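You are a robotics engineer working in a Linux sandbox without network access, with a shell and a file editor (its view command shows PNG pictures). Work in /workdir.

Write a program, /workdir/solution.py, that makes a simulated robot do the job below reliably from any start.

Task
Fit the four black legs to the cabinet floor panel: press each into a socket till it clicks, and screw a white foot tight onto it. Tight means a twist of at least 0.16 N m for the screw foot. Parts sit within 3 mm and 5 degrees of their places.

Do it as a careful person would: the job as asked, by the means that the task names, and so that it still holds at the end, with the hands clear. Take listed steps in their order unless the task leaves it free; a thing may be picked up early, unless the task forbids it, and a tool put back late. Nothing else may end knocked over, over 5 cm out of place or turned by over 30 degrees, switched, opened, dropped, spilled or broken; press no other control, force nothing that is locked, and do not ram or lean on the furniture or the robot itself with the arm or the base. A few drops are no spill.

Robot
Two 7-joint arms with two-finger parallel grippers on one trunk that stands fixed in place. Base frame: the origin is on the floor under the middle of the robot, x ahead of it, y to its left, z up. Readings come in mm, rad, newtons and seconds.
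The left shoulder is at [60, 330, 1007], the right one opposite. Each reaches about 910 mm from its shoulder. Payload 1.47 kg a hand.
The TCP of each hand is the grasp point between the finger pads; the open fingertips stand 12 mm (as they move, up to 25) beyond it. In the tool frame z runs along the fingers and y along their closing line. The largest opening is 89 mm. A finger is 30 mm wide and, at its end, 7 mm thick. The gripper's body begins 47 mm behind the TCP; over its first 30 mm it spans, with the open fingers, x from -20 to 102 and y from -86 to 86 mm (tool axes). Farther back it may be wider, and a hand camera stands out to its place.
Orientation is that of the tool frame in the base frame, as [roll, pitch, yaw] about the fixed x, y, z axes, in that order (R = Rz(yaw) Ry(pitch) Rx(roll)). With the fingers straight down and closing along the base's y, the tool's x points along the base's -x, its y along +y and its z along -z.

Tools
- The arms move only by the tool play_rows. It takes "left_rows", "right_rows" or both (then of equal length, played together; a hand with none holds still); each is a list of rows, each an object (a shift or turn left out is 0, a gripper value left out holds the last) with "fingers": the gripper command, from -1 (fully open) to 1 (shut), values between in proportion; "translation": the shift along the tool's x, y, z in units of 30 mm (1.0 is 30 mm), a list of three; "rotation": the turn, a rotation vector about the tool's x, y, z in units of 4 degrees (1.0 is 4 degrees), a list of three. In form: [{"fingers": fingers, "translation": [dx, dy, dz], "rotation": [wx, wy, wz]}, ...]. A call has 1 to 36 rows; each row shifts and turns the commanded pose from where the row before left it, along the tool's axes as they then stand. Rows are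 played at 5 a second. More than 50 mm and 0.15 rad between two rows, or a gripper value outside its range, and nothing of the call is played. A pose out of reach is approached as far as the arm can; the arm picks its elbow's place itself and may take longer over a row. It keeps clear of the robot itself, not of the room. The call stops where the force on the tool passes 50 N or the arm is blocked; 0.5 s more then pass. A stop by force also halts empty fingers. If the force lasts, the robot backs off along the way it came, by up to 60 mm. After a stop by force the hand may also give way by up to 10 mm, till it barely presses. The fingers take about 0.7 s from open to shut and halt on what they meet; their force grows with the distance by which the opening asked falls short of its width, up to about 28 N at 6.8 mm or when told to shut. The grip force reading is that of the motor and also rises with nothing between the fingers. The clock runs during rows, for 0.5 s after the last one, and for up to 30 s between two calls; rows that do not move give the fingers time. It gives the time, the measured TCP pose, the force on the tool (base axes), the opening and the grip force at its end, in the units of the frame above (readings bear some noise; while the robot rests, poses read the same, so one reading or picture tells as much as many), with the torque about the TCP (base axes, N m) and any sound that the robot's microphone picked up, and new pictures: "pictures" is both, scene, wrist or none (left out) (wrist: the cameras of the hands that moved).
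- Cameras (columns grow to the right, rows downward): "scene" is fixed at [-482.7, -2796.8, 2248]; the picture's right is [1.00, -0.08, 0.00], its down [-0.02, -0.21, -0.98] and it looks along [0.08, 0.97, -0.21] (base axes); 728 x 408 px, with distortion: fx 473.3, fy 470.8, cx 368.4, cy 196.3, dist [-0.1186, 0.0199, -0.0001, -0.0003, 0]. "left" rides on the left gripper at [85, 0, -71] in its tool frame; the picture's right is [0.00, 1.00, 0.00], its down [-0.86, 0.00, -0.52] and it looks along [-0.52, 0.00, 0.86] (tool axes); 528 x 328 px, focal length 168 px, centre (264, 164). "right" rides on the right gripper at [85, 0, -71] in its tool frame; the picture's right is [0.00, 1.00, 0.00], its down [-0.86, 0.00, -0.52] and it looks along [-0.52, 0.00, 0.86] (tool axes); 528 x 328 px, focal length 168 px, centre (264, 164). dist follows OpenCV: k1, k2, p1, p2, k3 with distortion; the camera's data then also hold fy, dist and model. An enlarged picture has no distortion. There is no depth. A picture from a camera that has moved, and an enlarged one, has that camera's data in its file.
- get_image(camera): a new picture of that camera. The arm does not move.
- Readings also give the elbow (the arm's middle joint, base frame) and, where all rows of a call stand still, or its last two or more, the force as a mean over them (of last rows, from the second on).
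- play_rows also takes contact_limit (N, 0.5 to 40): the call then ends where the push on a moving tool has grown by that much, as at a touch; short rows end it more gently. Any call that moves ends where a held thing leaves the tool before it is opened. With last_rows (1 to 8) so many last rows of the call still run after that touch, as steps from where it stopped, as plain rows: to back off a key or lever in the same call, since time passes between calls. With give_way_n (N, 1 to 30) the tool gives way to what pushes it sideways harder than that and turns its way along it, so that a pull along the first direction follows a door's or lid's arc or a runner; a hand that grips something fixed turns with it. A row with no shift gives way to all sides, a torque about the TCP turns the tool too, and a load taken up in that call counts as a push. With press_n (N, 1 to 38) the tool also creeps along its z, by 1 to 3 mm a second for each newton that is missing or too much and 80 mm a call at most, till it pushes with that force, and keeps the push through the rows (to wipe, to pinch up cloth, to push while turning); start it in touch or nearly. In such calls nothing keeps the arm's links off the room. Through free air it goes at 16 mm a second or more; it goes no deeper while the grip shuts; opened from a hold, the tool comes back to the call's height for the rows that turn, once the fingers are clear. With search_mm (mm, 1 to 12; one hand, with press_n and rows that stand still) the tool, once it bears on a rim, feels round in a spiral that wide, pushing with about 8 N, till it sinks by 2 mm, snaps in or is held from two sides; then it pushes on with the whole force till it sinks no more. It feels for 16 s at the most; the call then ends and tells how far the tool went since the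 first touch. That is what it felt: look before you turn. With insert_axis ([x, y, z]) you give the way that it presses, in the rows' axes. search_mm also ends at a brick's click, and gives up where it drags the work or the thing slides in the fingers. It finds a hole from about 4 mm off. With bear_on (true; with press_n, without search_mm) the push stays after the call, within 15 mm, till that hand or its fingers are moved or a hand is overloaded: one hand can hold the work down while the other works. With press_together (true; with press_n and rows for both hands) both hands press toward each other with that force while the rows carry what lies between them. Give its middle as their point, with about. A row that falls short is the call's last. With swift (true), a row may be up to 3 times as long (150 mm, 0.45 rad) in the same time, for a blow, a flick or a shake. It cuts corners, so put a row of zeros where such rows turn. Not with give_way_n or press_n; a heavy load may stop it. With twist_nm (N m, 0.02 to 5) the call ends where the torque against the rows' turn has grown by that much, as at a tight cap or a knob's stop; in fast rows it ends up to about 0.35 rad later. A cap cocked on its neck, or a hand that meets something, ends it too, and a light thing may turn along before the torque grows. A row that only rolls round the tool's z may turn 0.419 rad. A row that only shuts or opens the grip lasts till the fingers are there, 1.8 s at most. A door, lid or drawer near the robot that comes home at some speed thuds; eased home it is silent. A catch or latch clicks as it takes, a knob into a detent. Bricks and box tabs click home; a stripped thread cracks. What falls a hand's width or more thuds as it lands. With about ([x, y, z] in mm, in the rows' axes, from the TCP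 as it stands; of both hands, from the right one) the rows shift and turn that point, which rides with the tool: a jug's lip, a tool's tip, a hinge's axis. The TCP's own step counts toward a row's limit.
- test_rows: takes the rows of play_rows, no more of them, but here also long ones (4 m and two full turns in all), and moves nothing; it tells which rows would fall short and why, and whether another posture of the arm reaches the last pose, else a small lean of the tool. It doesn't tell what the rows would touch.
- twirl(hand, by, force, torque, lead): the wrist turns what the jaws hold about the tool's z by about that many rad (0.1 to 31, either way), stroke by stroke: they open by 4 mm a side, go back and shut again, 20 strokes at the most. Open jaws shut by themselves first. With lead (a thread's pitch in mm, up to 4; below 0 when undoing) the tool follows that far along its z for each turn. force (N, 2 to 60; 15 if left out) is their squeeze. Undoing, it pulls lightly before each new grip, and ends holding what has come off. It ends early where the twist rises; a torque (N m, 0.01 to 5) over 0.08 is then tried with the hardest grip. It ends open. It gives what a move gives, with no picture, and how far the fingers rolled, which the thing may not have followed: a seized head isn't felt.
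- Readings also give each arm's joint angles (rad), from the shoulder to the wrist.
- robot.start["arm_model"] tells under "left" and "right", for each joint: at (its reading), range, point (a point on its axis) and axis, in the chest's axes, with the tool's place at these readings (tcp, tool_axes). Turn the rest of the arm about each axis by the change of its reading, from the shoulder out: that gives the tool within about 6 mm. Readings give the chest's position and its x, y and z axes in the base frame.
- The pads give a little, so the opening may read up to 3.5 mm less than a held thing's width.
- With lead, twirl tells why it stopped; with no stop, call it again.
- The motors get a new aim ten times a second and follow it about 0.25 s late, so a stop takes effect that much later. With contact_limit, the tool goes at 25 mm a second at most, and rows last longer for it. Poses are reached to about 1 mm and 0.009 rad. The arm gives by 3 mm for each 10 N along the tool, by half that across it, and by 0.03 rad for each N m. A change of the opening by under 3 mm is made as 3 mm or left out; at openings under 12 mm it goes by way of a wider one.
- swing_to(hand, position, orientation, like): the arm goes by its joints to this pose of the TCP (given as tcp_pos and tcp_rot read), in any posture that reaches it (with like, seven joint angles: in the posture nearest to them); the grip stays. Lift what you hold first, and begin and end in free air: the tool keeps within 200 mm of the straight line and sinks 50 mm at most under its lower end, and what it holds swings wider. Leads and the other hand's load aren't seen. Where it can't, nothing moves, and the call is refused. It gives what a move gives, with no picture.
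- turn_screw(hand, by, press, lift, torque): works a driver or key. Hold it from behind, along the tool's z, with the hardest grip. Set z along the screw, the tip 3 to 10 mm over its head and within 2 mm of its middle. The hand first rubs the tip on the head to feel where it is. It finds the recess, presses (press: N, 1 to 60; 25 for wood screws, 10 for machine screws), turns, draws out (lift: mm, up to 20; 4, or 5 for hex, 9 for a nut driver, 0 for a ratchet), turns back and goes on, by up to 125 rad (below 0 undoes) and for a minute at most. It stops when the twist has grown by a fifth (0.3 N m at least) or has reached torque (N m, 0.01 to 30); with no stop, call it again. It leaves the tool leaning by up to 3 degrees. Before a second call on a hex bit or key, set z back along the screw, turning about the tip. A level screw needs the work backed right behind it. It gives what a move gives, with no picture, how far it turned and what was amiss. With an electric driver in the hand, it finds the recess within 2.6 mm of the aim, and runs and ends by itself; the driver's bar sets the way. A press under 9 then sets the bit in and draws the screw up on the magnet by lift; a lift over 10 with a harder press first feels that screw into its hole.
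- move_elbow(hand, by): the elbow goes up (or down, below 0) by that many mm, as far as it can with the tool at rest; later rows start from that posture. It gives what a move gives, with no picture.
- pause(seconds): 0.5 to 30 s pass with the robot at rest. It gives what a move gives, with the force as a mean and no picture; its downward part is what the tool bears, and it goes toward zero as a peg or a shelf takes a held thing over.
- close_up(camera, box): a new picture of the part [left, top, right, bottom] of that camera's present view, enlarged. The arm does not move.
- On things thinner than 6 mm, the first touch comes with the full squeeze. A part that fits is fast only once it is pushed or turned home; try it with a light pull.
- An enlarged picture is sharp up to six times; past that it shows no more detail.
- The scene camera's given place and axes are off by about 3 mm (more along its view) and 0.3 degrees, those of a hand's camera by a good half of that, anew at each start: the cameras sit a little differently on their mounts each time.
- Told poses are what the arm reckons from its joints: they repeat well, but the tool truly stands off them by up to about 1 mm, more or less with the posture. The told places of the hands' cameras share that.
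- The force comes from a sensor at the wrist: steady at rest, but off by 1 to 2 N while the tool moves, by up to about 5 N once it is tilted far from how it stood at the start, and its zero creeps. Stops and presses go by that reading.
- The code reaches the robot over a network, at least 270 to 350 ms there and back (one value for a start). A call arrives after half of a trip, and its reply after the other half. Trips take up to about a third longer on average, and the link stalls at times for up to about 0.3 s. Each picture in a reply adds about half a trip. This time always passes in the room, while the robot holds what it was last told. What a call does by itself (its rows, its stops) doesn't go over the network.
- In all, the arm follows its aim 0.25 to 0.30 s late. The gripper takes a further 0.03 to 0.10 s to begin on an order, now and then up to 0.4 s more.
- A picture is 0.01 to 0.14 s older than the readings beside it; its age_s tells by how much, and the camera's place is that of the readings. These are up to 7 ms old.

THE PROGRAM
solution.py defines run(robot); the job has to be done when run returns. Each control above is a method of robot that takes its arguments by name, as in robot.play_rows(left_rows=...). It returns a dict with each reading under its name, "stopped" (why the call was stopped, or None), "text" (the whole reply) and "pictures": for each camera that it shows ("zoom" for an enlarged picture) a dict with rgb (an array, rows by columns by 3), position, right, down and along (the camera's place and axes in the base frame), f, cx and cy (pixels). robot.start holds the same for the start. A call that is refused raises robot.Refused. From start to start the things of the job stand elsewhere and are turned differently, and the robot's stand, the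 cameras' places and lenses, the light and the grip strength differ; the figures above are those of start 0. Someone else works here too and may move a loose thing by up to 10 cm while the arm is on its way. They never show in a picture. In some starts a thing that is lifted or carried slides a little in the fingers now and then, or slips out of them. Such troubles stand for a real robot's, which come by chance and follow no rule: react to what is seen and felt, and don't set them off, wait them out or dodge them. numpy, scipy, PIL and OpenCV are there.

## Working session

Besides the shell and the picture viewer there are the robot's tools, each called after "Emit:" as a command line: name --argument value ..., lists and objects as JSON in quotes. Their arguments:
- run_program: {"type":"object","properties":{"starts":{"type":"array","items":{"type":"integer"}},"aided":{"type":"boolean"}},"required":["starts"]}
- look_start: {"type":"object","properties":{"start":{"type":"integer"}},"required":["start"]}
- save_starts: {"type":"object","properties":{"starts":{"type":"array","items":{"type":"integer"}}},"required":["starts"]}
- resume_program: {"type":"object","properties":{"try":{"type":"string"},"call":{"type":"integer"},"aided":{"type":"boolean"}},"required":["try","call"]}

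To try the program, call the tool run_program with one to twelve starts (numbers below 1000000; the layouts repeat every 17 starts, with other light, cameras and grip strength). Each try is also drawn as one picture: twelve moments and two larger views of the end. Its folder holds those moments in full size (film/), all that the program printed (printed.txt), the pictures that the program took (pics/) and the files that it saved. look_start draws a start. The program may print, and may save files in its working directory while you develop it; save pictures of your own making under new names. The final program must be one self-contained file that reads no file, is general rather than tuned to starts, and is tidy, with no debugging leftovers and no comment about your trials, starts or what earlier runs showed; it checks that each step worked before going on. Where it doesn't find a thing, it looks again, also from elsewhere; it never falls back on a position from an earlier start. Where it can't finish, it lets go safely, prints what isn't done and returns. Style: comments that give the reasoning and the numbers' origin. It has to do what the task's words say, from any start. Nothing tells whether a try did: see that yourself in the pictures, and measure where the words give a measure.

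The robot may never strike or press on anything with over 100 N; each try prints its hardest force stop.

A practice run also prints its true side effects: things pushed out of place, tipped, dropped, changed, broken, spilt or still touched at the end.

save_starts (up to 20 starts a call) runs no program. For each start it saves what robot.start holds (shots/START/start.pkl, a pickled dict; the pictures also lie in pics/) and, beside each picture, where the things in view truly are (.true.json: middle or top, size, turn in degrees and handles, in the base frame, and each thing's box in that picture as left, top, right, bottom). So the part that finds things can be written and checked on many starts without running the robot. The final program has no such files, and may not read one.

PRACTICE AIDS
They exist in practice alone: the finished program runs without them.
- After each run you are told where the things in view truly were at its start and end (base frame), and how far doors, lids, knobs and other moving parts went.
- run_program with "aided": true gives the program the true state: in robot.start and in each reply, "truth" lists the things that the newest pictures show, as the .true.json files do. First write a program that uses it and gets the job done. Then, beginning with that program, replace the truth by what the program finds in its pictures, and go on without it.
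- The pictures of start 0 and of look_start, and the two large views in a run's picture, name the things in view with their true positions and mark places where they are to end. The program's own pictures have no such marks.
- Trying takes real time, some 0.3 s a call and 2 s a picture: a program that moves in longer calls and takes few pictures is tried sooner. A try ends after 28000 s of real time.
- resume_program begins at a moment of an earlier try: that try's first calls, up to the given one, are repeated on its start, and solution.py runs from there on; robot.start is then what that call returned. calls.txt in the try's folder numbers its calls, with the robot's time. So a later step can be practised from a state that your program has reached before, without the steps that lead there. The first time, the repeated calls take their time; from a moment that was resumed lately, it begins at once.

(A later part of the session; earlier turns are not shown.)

```bash
cd /workdir; sed -n 860,1200p solution.py
```

```text
AZIMUTHS = np.radians(np.arange(0, 360, 10))


def leg_grasp(leg, slant, roll, flip):
    """Tool pose on a lying leg's body: the fingers point to the spigot at this slant to the axis,
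    rolled about it, with the camera on the spigot's side (flip 1) or the thread's (-1)."""
    down = turn(leg.axis * roll) @ unit(leg.axis * leg.axis[2] - UP)
    rot = frame(down * np.sin(slant) - leg.axis * np.cos(slant),
                -flip * (down * np.cos(slant) + leg.axis * np.sin(slant)))
    # The fingers go as deep as leaves their lowest corner 3 mm over the surface, 17 under the axis.
    half = OPENINGS["leg"] / 2 + 7
    drop = -(box([-15, 15], [-half, half], [fingertip(LEG_WIDTH)]) @ rot[2]).min()
    return leg.point + 52 * leg.axis + rot[:, 2] * (drop - 14) / rot[2, 2], rot


def foot_grasp(foot, azimuth, lean, roll=0.0):
    """Tool pose with the pads on a foot's rim, whose middle is 4.5 mm from its pad. Where the rim
    lies low, they hold it nearer to their lowest corner, which stays 3 mm over the surface."""
    rot, rim = turn(foot.axis * roll) @ leaning(azimuth, lean), foot.point - 4.5 * foot.axis
    corner = rot @ [-15 * np.sign(lean), 0, fingertip(FOOT_WIDTH) - 8]
    lack = max(0, foot.bottom + 3 - (rim + corner)[2] + (OPENINGS["foot"] / 2 + 7) * abs(rot[2, 1]))
    back = min(lack / -corner[2], 0.8)
    return rim - 8 * rot[:, 2] - back * corner + (lack + back * corner[2]) * UP, rot


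def holding(held, point, axis, closing):
    """Tool pose that puts the held part's point and axis there, the fingers closing that way."""
    rot = frame(axis, closing) @ frame(held.axis, np.array([0, 1.0, 0])).T
    return point - rot @ held.point, rot


def upright(held, point):
    """All the tool poses, round the vertical, that hold the part upright at this point."""
    return [holding(held, point, UP, heading(azimuth)) for azimuth in AZIMUTHS]


# ---------------------------------------------------------------------------------------------
# The job
# ---------------------------------------------------------------------------------------------

EMPTY, STANDING, CLICKED, LOOSE, TIGHT = range(5)       # how far the work at a socket has come
TOPS = [BOSS_TOP, LEG_TOP + 1, LEG_TOP, FOOT_LOOSE, FOOT_TIGHT]


class Job:
    def __init__(self, robot):
        self.bench = Bench()
        readings = dict(robot.start)
        self.arms = [Arm(robot, side, readings, self.bench) for side in ("left", "right")]
        self.state = [EMPTY] * 4
        self.surveys = 0
        self.stale = True       # whether the map of the bench has to be made anew

    def reach(self, index, state):
        self.state[index], self.bench.tops[index] = state, TOPS[state]

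    def nearest(self, point):
        return sorted(self.arms, key=lambda arm: np.linalg.norm(arm.chain.shoulder - point))

    def park(self, arm):
        """High and out to its own side, clear of the work and of the other arm."""
        side = np.sign(arm.chain.shoulder[1])
        if not arm.parked:
            arm.travel(np.array([380, 520 * side, BENCH + 340]), leaning(0.5 * side, LOOK_LEAN))
            arm.parked = True

    def use(self, arm):
        for other in self.arms:
            if other is not arm:
                self.park(other)
        arm.parked = False
        return arm

    # --- Looking ---

    def survey(self, index):
        """Map the bench from 390 mm over it, from other places each time, and find the parts that
        are still needed. index is the socket that is being worked on."""
        # One picture covers 145 mm towards the robot and 200 mm away from it.
        views = [(x, y, LOOK_LEAN) for x, y in ((450, 340), (745, 340), (745, 105), (450, 105))]
        shift, pictures = np.zeros(3), []
        if self.surveys > 0:
            # A part may have rolled up to the near edge, which a hand without lean sees.
            views += [(400, 105, 0), (400, 340, 0)]
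            shift = 35 * heading(2.4 * self.surveys)
        self.surveys += 1
        for arm in self.arms[::-1]:
            side = np.sign(arm.chain.shoulder[1])
            self.use(arm)
            for x, y, lean in views:
                rot = leaning(0, lean)
                arm.travel(np.array([x, side * y, BENCH + 390]) + shift - rot @ CAMERA, rot)
                pictures.append(arm.picture())
        bars, spots = self.bench.update(pictures)
        self.bench.map_clutter()
        for arm in self.arms[::-1]:
            if not arm.camera_error.any():
                self.calibrate(arm)
        if self.surveys > 1:
            self.review(index)
        self.find("leg", self.state.count(EMPTY), self.inspect_leg, bars)
        self.find("foot", sum(state < LOOSE for state in self.state), self.inspect_foot, spots)
        self.bench.map_clutter()
        self.stale = False

    def find(self, kind, needed, inspect, guesses):
        """Look at the likeliest guesses in reach until enough parts of a kind are known."""
        near = [guess for guess in guesses
                if np.linalg.norm(self.nearest(guess.middle)[0].chain.shoulder - guess.middle) < 880]
        for guess in near[:12]:
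            known = self.bench.loose(kind)
            part = inspect(guess) if len(known) < needed else None
            if part and all(np.linalg.norm(part.middle - other.middle) > 25 for other in known):
                self.bench.parts.append(part)

    def calibrate(self, arm):
        """A hand camera sits up to 5 mm off its told place. That error turns with the hand, so it
        follows from two looks at a socket from different sides, and from the socket's height."""
        index = min(range(4), key=lambda i: np.linalg.norm(self.bench.socket(i) - arm.chain.shoulder))
        socket, slopes, places = self.bench.socket(index), [], []
        for side in (-1, 1):
            poses = [(at_height(socket, self.bench.tops[index] + 63), leaning(arm.outward(socket) + side * a, 0))
                     for a in (0.9, 1.1, 1.3)]
            self.use(arm).travel(*arm.choose(poses, arm.opening, 0))
            places.append(self.sight_socket(arm, index) - PLATE_TOP * UP)
            slopes.append(np.hstack([arm.pose()[1], np.eye(3)[:, :2]]))
        error = np.linalg.lstsq(np.vstack(slopes), np.concatenate(places), rcond=None)[0][:3]
        if np.linalg.norm(error) > 9:
            raise Trouble("the panel moved between two looks at it")
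        arm.camera_error = error

    def view(self, guess, distance):
        """An enlarged picture of a part's place from above, or None, and what may hide it."""
        arm = self.use(self.arms[0] if guess.middle[1] > -150 else self.arms[1])
        try:
            arm.look_at(guess.middle, distance)
        except Trouble:
            return None, []
        return arm.close_up(np.vstack(guess.pieces()), 35), arm.screens() + self.bench.fittings()

    def inspect_leg(self, guess):
        """The leg that lies near a guess, if any. Its collar tells which end is the spigot."""
        picture, screens = self.view(guess, 290)
        if picture is None:
            return None
        place, yaws = guess.middle, bearing(guess.axis) + np.array([0, np.pi])

        def best(floor, slopes):
            # Legs that lie end to end blur into one bar in the map, hence the long search lengthwise.
            return max((fit_lying_leg(picture, Part.lying_leg(place, yaw, floor, slope), 32, 10, screens)
                        for yaw in yaws for slope in slopes), key=lambda result: result[1])

        leg, share = best(self.bench.floor(place), [LEG_SLOPE])
        if 0.3 < share < 0.9:
            leaner, better = best(self.bench.floor_under(guess), [-0.5, -0.33, -0.17, 0.1, 0.27, 0.45])
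            if better > share + 0.08:
                return leaner if better > 0.7 else None
        return leg.set_down(leg.middle, self.bench.floor(leg.middle)) if share > 0.6 else None

    def inspect_foot(self, guess):
        """The foot near a guess, if any: upright, upturned, on its side or leaning."""
        picture, screens = self.view(guess, 250)
        if picture is None:
            return None
        place, floor = guess.middle, self.bench.floor(guess.middle)
        foot, share = fit_pad(picture, Part.resting_foot(place, floor), screens)
        for tilts in ([TIPPED, np.pi], np.radians([20, 45, 105, 130, 155])):
            if share < 0.85:
                fits = [fit_fallen_foot(picture, Part.resting_foot(place, floor, tilt, yaw), screens)
                        for tilt in tilts for yaw in AZIMUTHS[:1 if tilt == np.pi else None:3]]
                foot, share = max(fits + [(foot, share)], key=lambda result: result[1])
        # A white thing of another size fits only by floating, or by sinking into the bench.
        if share < 0.65 or not BENCH - 7 < foot.bottom < self.bench.floor(foot.middle) + 10:
            return None
        # Unless it plainly rests on something else, the surface gives its height better.
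        floor = self.bench.floor(foot.middle)
        return foot.set_down(foot.middle, floor) if abs(foot.bottom - floor) < 4 or foot.upright else foot

    def review(self, index):
        """After a mishap, see what a socket holds: a part may have dropped into its place, or
        have come off it again."""
        with_foot = self.state[index] >= CLICKED
        self.reach(index, LOOSE if with_foot else STANDING)
        socket = self.bench.socket(index)
        arm = self.use(self.nearest(socket)[0])
        poses = [(at_height(socket, self.bench.tops[index] + 50), leaning(arm.outward(socket), lean))
                 for lean in np.radians([0, 10, 20, 30])]
        arm.travel(*arm.choose(poses, arm.opening, 0))
        if not with_foot:
            shares = [self.fit_socket(arm, index, with_leg)[1] for with_leg in (False, True)]
            self.reach(index, STANDING if shares[1] > max(0.8, shares[0] - 0.1) else EMPTY)
            return
        foot = self.sight_seated_foot(arm, index, FOOT_LOOSE)
        if foot is None or foot.point[2] > FOOT_LOOSE + 3:
            self.reach(index, CLICKED)
        if foot is not None and self.state[index] == CLICKED:
            # It sits on the end of the thread without having found it, and has to come off.
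            self.bench.parts.append(foot)
            self.pick(*self.foot_grasps(foot)[0][1:])
            self.put_down(next(arm for arm in self.arms if arm.held))

    def sight(self, arm, part):
        """Bring a loose part's pose up to date from where the hand stands."""
        picture = arm.close_up(np.vstack(part.pieces()), 25)
        if part.kind == "leg":      # which may have rolled on a little
            seen, share = fit_lying_leg(picture, part, 10, 21, arm.screens())
        else:
            seen, share = fit_pad(picture, part, arm.screens())
        if share < 0.65:
            raise Trouble(f"the {part.kind} is no longer at {np.round(part.middle)}")
        # On level ground its height is known better than a picture tells.
        if part.kind == "foot" or not part.leans:
            seen = seen.set_down(seen.middle, part.bottom)
        part.point, part.axis = seen.point, seen.axis

    def fit_socket(self, arm, index, with_leg):
        """How far a socket is off its place in the map (x, y, z, yaw), and the share that fits."""
        def model(change):
            middle = self.bench.socket(index) + change[:3]
            return (socket_pieces(middle, self.bench.yaw + change[3])
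                    + (leg_pieces(middle + (LEG_SEAT - PLATE_TOP) * UP, UP) if with_leg else []))

        return fit(arm.close_up(np.vstack(model(np.zeros(4))), 15), model, [10, 10, 2, 0.1],
                   [span(12, 1.5), span(12, 1.5), span(3, 1.5), span(0.12, 0.06)], arm.screens())

    def sight_socket(self, arm, index):
        """The middle of a socket's plate; the panel's pose is brought up to date with it.

        Its depth comes from its size. So the camera's own error of a mm or two shifts it just as
        it shifts the part in the hand, and drops out of the way from one to the other.
        """
        change, share = self.fit_socket(arm, index, self.state[index] > EMPTY)
        plate = self.bench.socket(index) + change[:3]
        if share < 0.55:
            raise Trouble(f"the socket is no longer at {np.round(self.bench.socket(index))}")
        self.bench.yaw += change[3]
        self.bench.middle = self.bench.middle + (plate - self.bench.socket(index))[:2]
        return plate

    def sight_seated_foot(self, arm, index, top):
        """The foot on a leg, if there is one with its top within 9 mm of that height."""
        guess = Part("foot", at_height(self.bench.socket(index), top), UP)
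        foot, share = fit_pad(arm.close_up(np.vstack(guess.pieces()), 15), guess, arm.screens())
        return foot if share > 0.65 else None

    def sight_held(self, arm):
        """Find how the part sits in the fingers now; it may have slid or turned between the pads."""
        pos, rot = arm.pose()
        guess = arm.held.moved(pos, rot)
        # Of a leg, the end that stands out of the fingers is what shows and what matters.
        shape = (lambda point, axis: leg_pieces(point, axis)[:3]) if guess.kind == "leg" else pad_pieces
        pivot = guess.middle if guess.kind == "leg" else guess.point - 4.5 * guess.axis

        def place(change):
            tip = turn(rot[:, 1] * change[3] + np.cross(guess.axis, rot[:, 1]) * change[4])
            return pivot + rot @ change[:3] + tip @ (guess.point - pivot), tip @ guess.axis

        picture = arm.close_up(np.vstack(shape(guess.point, guess.axis)), 10)
        change, share = fit(picture, lambda change: shape(*place(change)), [6, 4, 6, 0.05, 0.02],
                            [span(9, 1.5), span(4.5, 1.5), span(9, 1.5), span(0.24, 0.06), [0]],
                            finger_pieces(pos, rot, arm.opening))
        if share < 0.55:
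            raise Trouble(f"the {guess.kind} has shifted too far in the fingers")
        arm.held = Part(guess.kind, *place(change)).seen_from(pos, rot)

    # --- Picking up and putting down ---

    def pick(self, arm, part, grasp):
        """Take a loose part; grasp(part) gives the tool's pose."""
        self.use(arm).grip(OPENINGS[part.kind])
        pos, rot = grasp(part)
        self.bench.misses.append((pos, rot))        # until it has worked
        # The fingers come down in their own plane, so that a rolled hand straddles the part too.
        back = unit(UP - rot[:, 1] * rot[2, 1])
        arm.travel(pos + HOVER * back, rot)
        if part.kind == "leg" or part.upright:      # a fallen foot has only just been looked at
            self.sight(arm, part)
        pos, rot = grasp(part)
        arm.move(pos + (HOVER - 10) * back, rot)
        rest = arm.read("force")
        arm.feel(pos)
        if arm.grip(0) < LEAST_HOLD:
            raise Trouble(f"the fingers have missed the {part.kind}")
        held = part.seen_from(*arm.pose())
        arm.move(pos + 8 * back)
        # A part weighs under 1 N; more is a socket in the fingers, or a part that is caught.
        if rest[2] - arm.read("force")[2] > 3.5:
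            arm.move(pos)
            arm.grip(arm.opening + 12)
            raise Trouble(f"the {part.kind} does not come free")
        self.bench.parts.remove(part)
        # The pads have centred it between them.
        arm.held = Part(part.kind, held.point * [1, 0, 1], unit(held.axis * [1, 0, 1]))
        arm.move(pos + 25 * back, step=15)
        self.check_hold(arm)
        self.bench.misses.pop()

    def check_hold(self, arm):
        if abs(arm.read("grip_width") - WIDTHS[arm.held.kind]) > 4:
            raise Trouble(f"the {arm.held.kind} is not in its place in the fingers")

    def release(self, arm):
        arm.grip(min(max(OPENINGS[arm.held.kind] + 3, arm.read("grip_width") + 10), MAX_OPENING))
        arm.held = None

    def free_spots(self, radius):
        """Bare places near the robot, well inside the bench's edges."""
        free = (widened(self.bench.heights(), radius) <= BENCH) & (widened(1 - self.bench.top, 90) == 0)
        spots = box(np.arange(440, 720, 40), np.arange(-400, 480, 40), [BENCH])
        return [spot for spot in spots if free[tuple(cells(spot))]]

    def resting_place(self, arm):
        """Where the held part can be put down, and the tool's pose for that.

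        A leg is laid so that it can be taken at a slant. A foot is stood up if the wrist allows,
        else laid so that it can be next time; from 103 degrees it falls onto its side by itself.
        """
        held = arm.held
        places = list(itertools.product(self.free_spots(70) or self.free_spots(45), AZIMUTHS[::3]))
        for tilt in [None] if held.kind == "leg" else [0, TIPPED, np.radians(103)]:
            if held.kind == "leg":
                parts = [Part.lying_leg(spot, yaw, BENCH) for spot, yaw in places]
                next_grasps = [leg_grasp(leg, SLANT, 0, 1) for leg in parts]
            else:
                parts = [Part.resting_foot(spot, BENCH, tilt, yaw) for spot, yaw in places]
                next_grasps = [foot_grasp(foot, yaw, -tilt / 3) for foot, (_, yaw) in zip(parts, places)]
            poses = [holding(held, part.point, part.axis, heading(yaw + side * np.pi / 2))
                     for side in (-1, 1) for part, (_, yaw) in zip(parts, places)]
            if not poses:
                break
            gap, cost = arm.rate(poses, OPENINGS[held.kind], HOVER)
            next_gap, next_cost = np.tile(arm.rate(next_grasps, OPENINGS[held.kind], HOVER), 2)
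            # A short carry is best. If the part has slid in the fingers, they may touch first.
            cost += (np.where(next_gap >= 0, next_cost, 100) - 3 * np.minimum(gap, 0)
                     + np.linalg.norm([pos - arm.pos for pos, _ in poses], axis=1) / 200)
            if gap.max() > -12:
                best = np.where(gap > -12, cost, np.inf).argmin()
                return parts[best % len(parts)], poses[best]
        raise Trouble(f"there is no room to put the {held.kind} down")

    def put_down(self, arm):
```

```bash
cd /workdir; sed -n 1200,1490p solution.py
```

```text
    def put_down(self, arm):
        """Lower the held part till it touches, as it may sit in the fingers otherwise than thought."""
        part, (pos, rot) = self.resting_place(arm)
        arm.travel(pos + 25 * UP, rot)
        arm.move(pos - 8 * UP, step=3, contact_limit=4)
        self.release(arm)
        self.bench.parts.append(part)
        arm.move(arm.pos + 40 * UP, step=20)
        return part

    # --- Legs ---

    def leg_options(self, arm, leg, slants, rolls, flips):
        """Grasps on a leg as (cost, clearance, grasp)."""
        grasps = [functools.partial(leg_grasp, slant=slant, roll=np.radians(roll), flip=flip)
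                  for slant in slants for roll in rolls for flip in flips]
        gap, cost = arm.rate([grasp(leg) for grasp in grasps], OPENINGS["leg"], HOVER + 15, without=leg)
        return zip(cost + [6 * abs(grasp.keywords["roll"]) for grasp in grasps], gap, grasps)

    def fetch_leg(self, index):
        """End with a leg held at a slant by an arm that can stand it in this socket, its camera on
        the spigot's side, from where the leg does not hide the socket."""
        seat = at_height(self.bench.socket(index), LEG_SEAT)
        for _ in range(4):
            options = []
            for leg, arm in itertools.product(self.bench.loose("leg"), self.arms):
                # A leg that has fallen on the panel is in the way, and easiest to get at now.
                first = -40 * (leg.middle[2] > BENCH + 21)
                held = leg.seen_from(*leg_grasp(leg, SLANT, 0, 1))
                if arm.rate(upright(held, seat), OPENINGS["leg"], 45)[0].max() >= 0:
                    options += [(first + cost, arm, leg, grasp, True) for cost, gap, grasp
                                in self.leg_options(arm, leg, [SLANT], [-8, 0, 8], [1]) if gap >= 0]
                # Where the wrist cannot get behind it, a leg is taken any way and laid better.
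                options += [(first + cost + 20 + abs(grasp.keywords["slant"] - np.pi / 2) - 3 * min(gap, 0),
                             arm, leg, grasp, False)
                            for cost, gap, grasp in self.leg_options(
                                arm, leg, np.radians(np.arange(45, 136, 15)), range(-30, 31, 10), [1, -1])
                            if gap > -20]
            if not options:
                raise Trouble("no loose leg is to be seen within reach")
            _, arm, leg, grasp, ready = min(options, key=lambda option: option[0])
            self.pick(arm, leg, grasp)
            if ready:
                return arm
            self.put_down(arm)
        raise Trouble("no leg could be laid within reach")

    def set_on(self, arm, index, start, end, force):
        """Lower the held part's point over a socket from height start to end, which it reaches
        freely only if it is centred; on a miss, look again."""
        goal = at_height(self.bench.socket(index), end)
        pos, rot = arm.choose(upright(arm.held, goal), OPENINGS[arm.held.kind], start - end + 25,
                              without=index)
        arm.travel(pos + (start - end + 22) * UP, rot)
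        # The pictures are least sure of depth, so the tries spread most along the camera's view.
        for offsets in ([(0, 0), (1.3, 0), (-1.3, 0)], [(2.6, 0), (-2.6, 0), (0, 1.3), (0, -1.3)]):
            self.check_hold(arm)
            self.sight_held(arm)
            plate = self.sight_socket(arm, index)
            pos, rot = holding(arm.held, plate + (end - PLATE_TOP) * UP, UP, arm.rot[:, 1])
            for along, across in offsets:
                aim = pos + along * np.cross(UP, rot[:, 1]) + across * rot[:, 1]
                arm.feel(aim + (start - end + 8) * UP, rot)
                arm.feel(aim + (start - end + 4) * UP, rot)
                arm.move(aim - UP, step=2, contact_limit=force)
                self.check_hold(arm)
                if arm.pose()[0][2] - pos[2] < (start - end) / 2:
                    return
                arm.move(aim + (start - end + 8) * UP)
            arm.move(pos + (start - end + 22) * UP, step=15)
        raise Trouble(f"the {arm.held.kind} does not go into its place")

    def stand_leg(self, index):
        arm = self.fetch_leg(index)
        arm.heard = ""
        self.set_on(arm, index, BOSS_TOP, LEG_SEAT + 1, 10)
        self.release(arm)
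        self.reach(index, CLICKED if "snap" in arm.heard else STANDING)

    def press_leg(self, index):
        """Push on the leg's end with the shut fingertips till it clicks; a grip on its sides
        would slip at about 33 N."""
        top = at_height(self.bench.socket(index), LEG_TOP + 1)
        arm = self.use(self.nearest(top)[0])
        edge, leans = np.array([-15, 0, fingertip(0)]), np.radians([15, 25, 35, 45])
        rots = [leaning(azimuth, lean) for lean in leans for azimuth in AZIMUTHS]
        pos, rot = arm.choose([(top - rot @ edge, rot) for rot in rots], 0, 30,
                              3 * np.repeat(leans, len(AZIMUTHS)), without=index)
        arm.travel(pos + 25 * UP, rot)
        arm.grip(0)
        # With the elbow up, the arm counts as blocked at 25 to 40 N, by its reach; swung down to
        # the side it is stiffer and gives the full force.
        arm.move_elbow(-120)
        pos = at_height(self.sight_socket(arm, index), top[2]) - rot @ edge
        arm.feel(pos + 6 * UP)
        rest, arm.heard = arm.read("force"), ""
        arm.move(pos - 4 * UP, step=2, contact_limit=3)
        for _ in range(30):
            push = arm.read("force") - rest
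            # Push fits take 45 N at the most, and the arm stops at 50.
            if "snap" in arm.heard or push[2] > 46 or arm.pose()[0][2] < pos[2] - 10:
                break
            # The arm bends sideways as it pushes and would drag the loose panel; it gives 0.3 mm
            # to the newton, so yielding that much keeps the push straight.
            if arm.move(arm.pos + at_height(0.3 * push, -np.clip((47 - push[2]) / 3.3, 0.5, 2.5))):
                break
        arm.move(at_height(arm.pose()[0], pos[2] + 25), step=10)
        arm.move_elbow(150)
        if "snap" not in arm.heard:
            raise Trouble("the leg did not click")
        self.reach(index, CLICKED)

    # --- Feet ---

    def foot_grasps(self, foot):
        """Ways to take a foot however it lies, as (cost, arm, foot, grasp), the best first. The
        more squarely the fingers face its pad, the less the wrist has to turn to stand it up."""
        tipped = abs(foot.axis[2]) < 0.98
        grasps = [functools.partial(foot_grasp, azimuth=azimuth, lean=lean, roll=roll)
                  for azimuth in (bearing(foot.axis) + np.array([0, np.pi]) if tipped else AZIMUTHS)
                  for roll in (np.radians([-26, -13, 0, 13, 26]) if tipped else [0])
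                  for lean in np.radians(np.arange(-40, 51, 5))]
        poses, options = [grasp(foot) for grasp in grasps], []
        askew = np.array([np.arccos(np.clip(-rot[:, 2] @ foot.axis, -1, 1)) + 2 * abs(rot[2, 1]) for _, rot in poses])
        for arm in self.arms:
            gap, cost = arm.rate(poses, OPENINGS["foot"], HOVER + 15, without=foot)
            cost += 10 * askew - np.minimum(gap, 0)
            options += [(cost[i], arm, foot, grasps[i]) for i in np.flatnonzero(gap > -20)]
        if not options:
            raise Trouble("a fallen foot cannot be reached")
        return sorted(options, key=lambda option: option[0])

    def stand_up(self, foot):
        """Set a fallen foot upright on the bench; from its pad that takes two turns."""
        for _ in range(3):
            _, arm, _, grasp = self.foot_grasps(foot)[0]
            self.pick(arm, foot, grasp)
            guess = self.put_down(arm)
            foot = self.inspect_foot(guess)
            if foot is None:
                raise Trouble("the foot has rolled away")
            self.bench.parts[-1] = foot
            if foot.upright:
                return
        raise Trouble("the foot does not stand up")

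    def seat_foot(self, index):
        """Take a foot and drop it onto the leg's thread, leaning the hand no more than reach needs."""
        feet = self.bench.loose("foot")
        if feet and not any(foot.upright for foot in feet):
            self.stand_up(feet[self.surveys % len(feet)])
        seated, options = Part("foot", at_height(self.bench.socket(index), FOOT_LOOSE), UP), []
        for arm, lean in itertools.product(self.arms, np.radians([0, 10, 20, 30, 40])):
            grasps = [functools.partial(foot_grasp, azimuth=azimuth, lean=lean) for azimuth in AZIMUTHS]
            gap, strain = arm.rate([grasp(seated) for grasp in grasps], OPENINGS["foot"], 35, without=index)
            if gap.max() < 0:
                continue
            for foot in (foot for foot in self.bench.loose("foot") if foot.upright):
                room, cost = arm.rate([grasp(foot) for grasp in grasps], OPENINGS["foot"], HOVER + 15, without=foot)
                cost += strain[gap >= 0].min() + 3 * lean - np.minimum(room - 5, 0)
                options += [(cost[i], arm, foot, grasps[i]) for i in np.flatnonzero(room > -20)]
        if not options:
            raise Trouble("no loose foot is to be seen within reach")
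        _, arm, foot, grasp = min(options, key=lambda option: option[0])
        self.pick(arm, foot, grasp)
        self.set_on(arm, index, LEG_TOP + FOOT_HEIGHT, FOOT_LOOSE, 6)
        self.release(arm)
        self.reach(index, LOOSE)

    def plan_strokes(self, index):
        """The arm, lean, first azimuth and length of the longest strokes in easy reach."""
        top = at_height(self.bench.socket(index), FOOT_TIGHT)
        for half, lean, arm in itertools.product(np.radians([70, 55, 40, 25]), np.radians([0, 10, 20, 30]),
                                                 self.nearest(top)):
            poses = [foot_grasp(Part("foot", top, UP), arm.outward(top) + a, lean) for a in np.linspace(-half, half, 7)]
            if arm.rate(poses, OPENINGS["foot"], 15, without=index)[0].min() >= 0:
                return arm, lean, arm.outward(top) + half, 2 * half
        raise Trouble("the foot cannot be reached for screwing")

    def screw_foot(self, index):
        """Turn the foot down stroke by stroke, tighten it, and see that it is home."""
        arm, lean, first, length = self.plan_strokes(index)
        self.use(arm).grip(OPENINGS["foot"])
        middle = first - length / 2
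        above = foot_grasp(Part("foot", at_height(self.bench.socket(index), FOOT_LOOSE + 44), UP), middle, lean)
        arm.travel(*above)
        foot = self.sight_seated_foot(arm, index, FOOT_LOOSE - 3)
        if foot is None:
            raise Trouble("the foot is no longer on its leg")
        arm.feel(*foot_grasp(foot, middle, lean))

        def go_round(start, end):
            """Take the open fingers round the rim from one azimuth to another."""
            azimuths = np.linspace(start, end, 2 + int(abs(end - start) / 0.125))[1:]
            if arm.play([foot_grasp(foot, azimuth, lean) for azimuth in azimuths]):
                raise Trouble("the hand was stopped on its way round the foot")
            # Off the leg's axis by more than the arm gives, the hand would drag the panel round.
            if np.linalg.norm(arm.pose()[0] - arm.pos) > 1:
                arm.feel(arm.pos)

        def stroke(by, step, lead, twist):
            """Turn the foot clockwise in rows of this step, sinking by lead mm a turn, till the
            twist has grown by so many N m; tell how far it went and whether the twist stopped it."""
            if abs(arm.grip(0) - FOOT_WIDTH) > 3:
                raise Trouble("the fingers missed the foot's rim")
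            pos, rot = arm.pos, arm.rot
            angles = np.linspace(0, by, 1 + int(np.ceil(by / step)))[1:]
            stopped = arm.play([(foot.point + turn(-a * UP) @ (pos - foot.point) - UP * lead * a / (2 * np.pi),
                                 turn(-a * UP) @ rot) for a in angles], twist_nm=twist)
            arm.grip(OPENINGS["foot"])
            if stopped and "torque" not in stopped:
                raise Trouble(f"the hand was stopped in a stroke: {stopped}")
            return turn_vector(rot @ arm.rot.T)[2], bool(stopped)

        # The thread has three turns. Quick strokes run on for up to 0.35 rad after a stop, so they
        # end at the first sign of the seat. Slow ones then go to 0.3 N m, nearly twice what is
        # asked, for the leg turns in its socket and takes some of it; a fresh grip confirms it.
        azimuth, turned, seated, stops, step = middle, 0.0, False, 0, 0.04
        while stops < 2:
            if turned > 30:
                raise Trouble("the foot turns without getting tight")
            go_round(azimuth, first)
            if seated:
                went, stopped = stroke(min(length, 30 * step), step, 0, 0.3)
                stops += stopped
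                step = step if stopped else min(1.5 * step, 0.125)      # the leg resists by speed
            else:
                went, seated = stroke(length, 0.125, PITCH, 0.1)
            turned, azimuth = turned + went, first - went
            foot.point[2] = max(foot.point[2] - PITCH * went / (2 * np.pi), FOOT_TIGHT)
        arm.travel(arm.pose()[0] + 50 * UP, arm.rot)
        foot = self.sight_seated_foot(arm, index, FOOT_TIGHT + 3)
        if foot is None or foot.point[2] > FOOT_TIGHT + PITCH:
            raise Trouble("the foot has jammed before its seat")
        self.reach(index, TIGHT)

    # --- The whole ---

    def let_go(self):
        """Put down what is held, and open fingers that have lost or missed their part."""
        for arm in self.arms:
            arm.take_stock()
            if arm.held and arm.read("grip_width") > LEAST_HOLD:
                self.put_down(arm)
            elif arm.opening < OPENINGS["leg"] - 2 or arm.held:
                arm.grip(OPENINGS["foot"])
                arm.held = None

    def advance(self, index, goal):
        """Work at a socket until it has reached a state; after each mishap, look the bench over."""
        steps = {EMPTY: self.stand_leg, STANDING: self.press_leg, CLICKED: self.seat_foot, LOOSE: self.screw_foot}
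        mishaps = 0
        while self.state[index] < goal and mishaps < 8:
            try:
                if self.stale:
                    self.let_go()
                    self.survey(index)
                steps[self.state[index]](index)
            except Trouble as trouble:
                print(f"Socket {index + 1}: {trouble}; looking again.")
                mishaps, self.stale = mishaps + 1, True

    def work(self):
        """The order is that of the instruction card: far legs, near legs, far feet, near feet."""
        for index in range(4):
            self.advance(index, CLICKED)
        for index in range(4):
            if self.state[index] == CLICKED:
                self.advance(index, TIGHT)

    def finish(self):
        """Leave the hands empty and clear, and say what is not done."""
        for step in [self.let_go] + [functools.partial(self.park, arm) for arm in self.arms]:
            try:
                step()
            except Trouble as trouble:
                print(f"While clearing the hands: {trouble}.")
        wanting = {EMPTY: "has no leg", STANDING: "has a leg that has not clicked",
                   CLICKED: "has a leg without a foot", LOOSE: "has a foot that is not tight"}
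        for index, state in enumerate(self.state):
            if state < TIGHT:
                print(f"Not done: socket {index + 1} {wanting[state]}.")
        if min(self.state) == TIGHT:
            print("Done: four legs have clicked, and four feet are tight.")


def run(robot):
    job = Job(robot)
    job.work()
    job.finish()
```

```bash
cd /workdir; cat sub.py; cat src/dv.sh; awk 'length>108{print FILENAME":"FNR": "length}' src/a_head.py src/b_arm.py src/c_vision.py src/d_bench.py src/d2_fits.py src/e_job.py; tail -3 src/d_bench.py; head -3 src/d2_fits.py; tail -3 src/d2_fits.py; head -3 src/e_job.py
```

```text
def sub(f,a,b):
    f='/workdir/src/'+f; s=open(f).read(); assert s.count(a)==1,(f,s.count(a),a); open(f,'w').write(s.replace(a,b))
#!/bin/bash
cd /workdir/src; ./mk.sh a_head.py b_arm.py c_vision.py d_bench.py d2_fits.py e_job.py "$@"
src/b_arm.py:144: 117
src/c_vision.py:140: 112
src/d_bench.py:103: 113
src/d_bench.py:111: 110
src/d_bench.py:113: 111
src/d_bench.py:128: 117
src/d_bench.py:159: 112
src/d_bench.py:163: 116
src/d_bench.py:248: 117
src/d_bench.py:253: 111
src/d_bench.py:254: 113
src/d_bench.py:284: 114
src/d2_fits.py:12: 113
src/e_job.py:132: 113
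src/e_job.py:474: 118
src/e_job.py:509: 116
src/e_job.py:525: 120
src/e_job.py:535: 112
src/e_job.py:558: 111
src/e_job.py:601: 114
        for mask, z in [(self.panel_cells(), PANEL_TOP)] + [(footprint(p), p[:, 2].max()) for p in pieces]:
            np.maximum(heights, np.float32(z), out=heights, where=mask > 0)
        return heights

def fit_lying_leg(picture, guess, lengthwise, across, screens):
    """A lying leg within so many mm of a guess, and the share of its outline that fits. Only one
                        [span(12, 1.5), span(12, 1.5), span(9, 1.5)], screens)
    return Part("foot", guess.point + change, UP), share


# ---------------------------------------------------------------------------------------------
# Grasps
```

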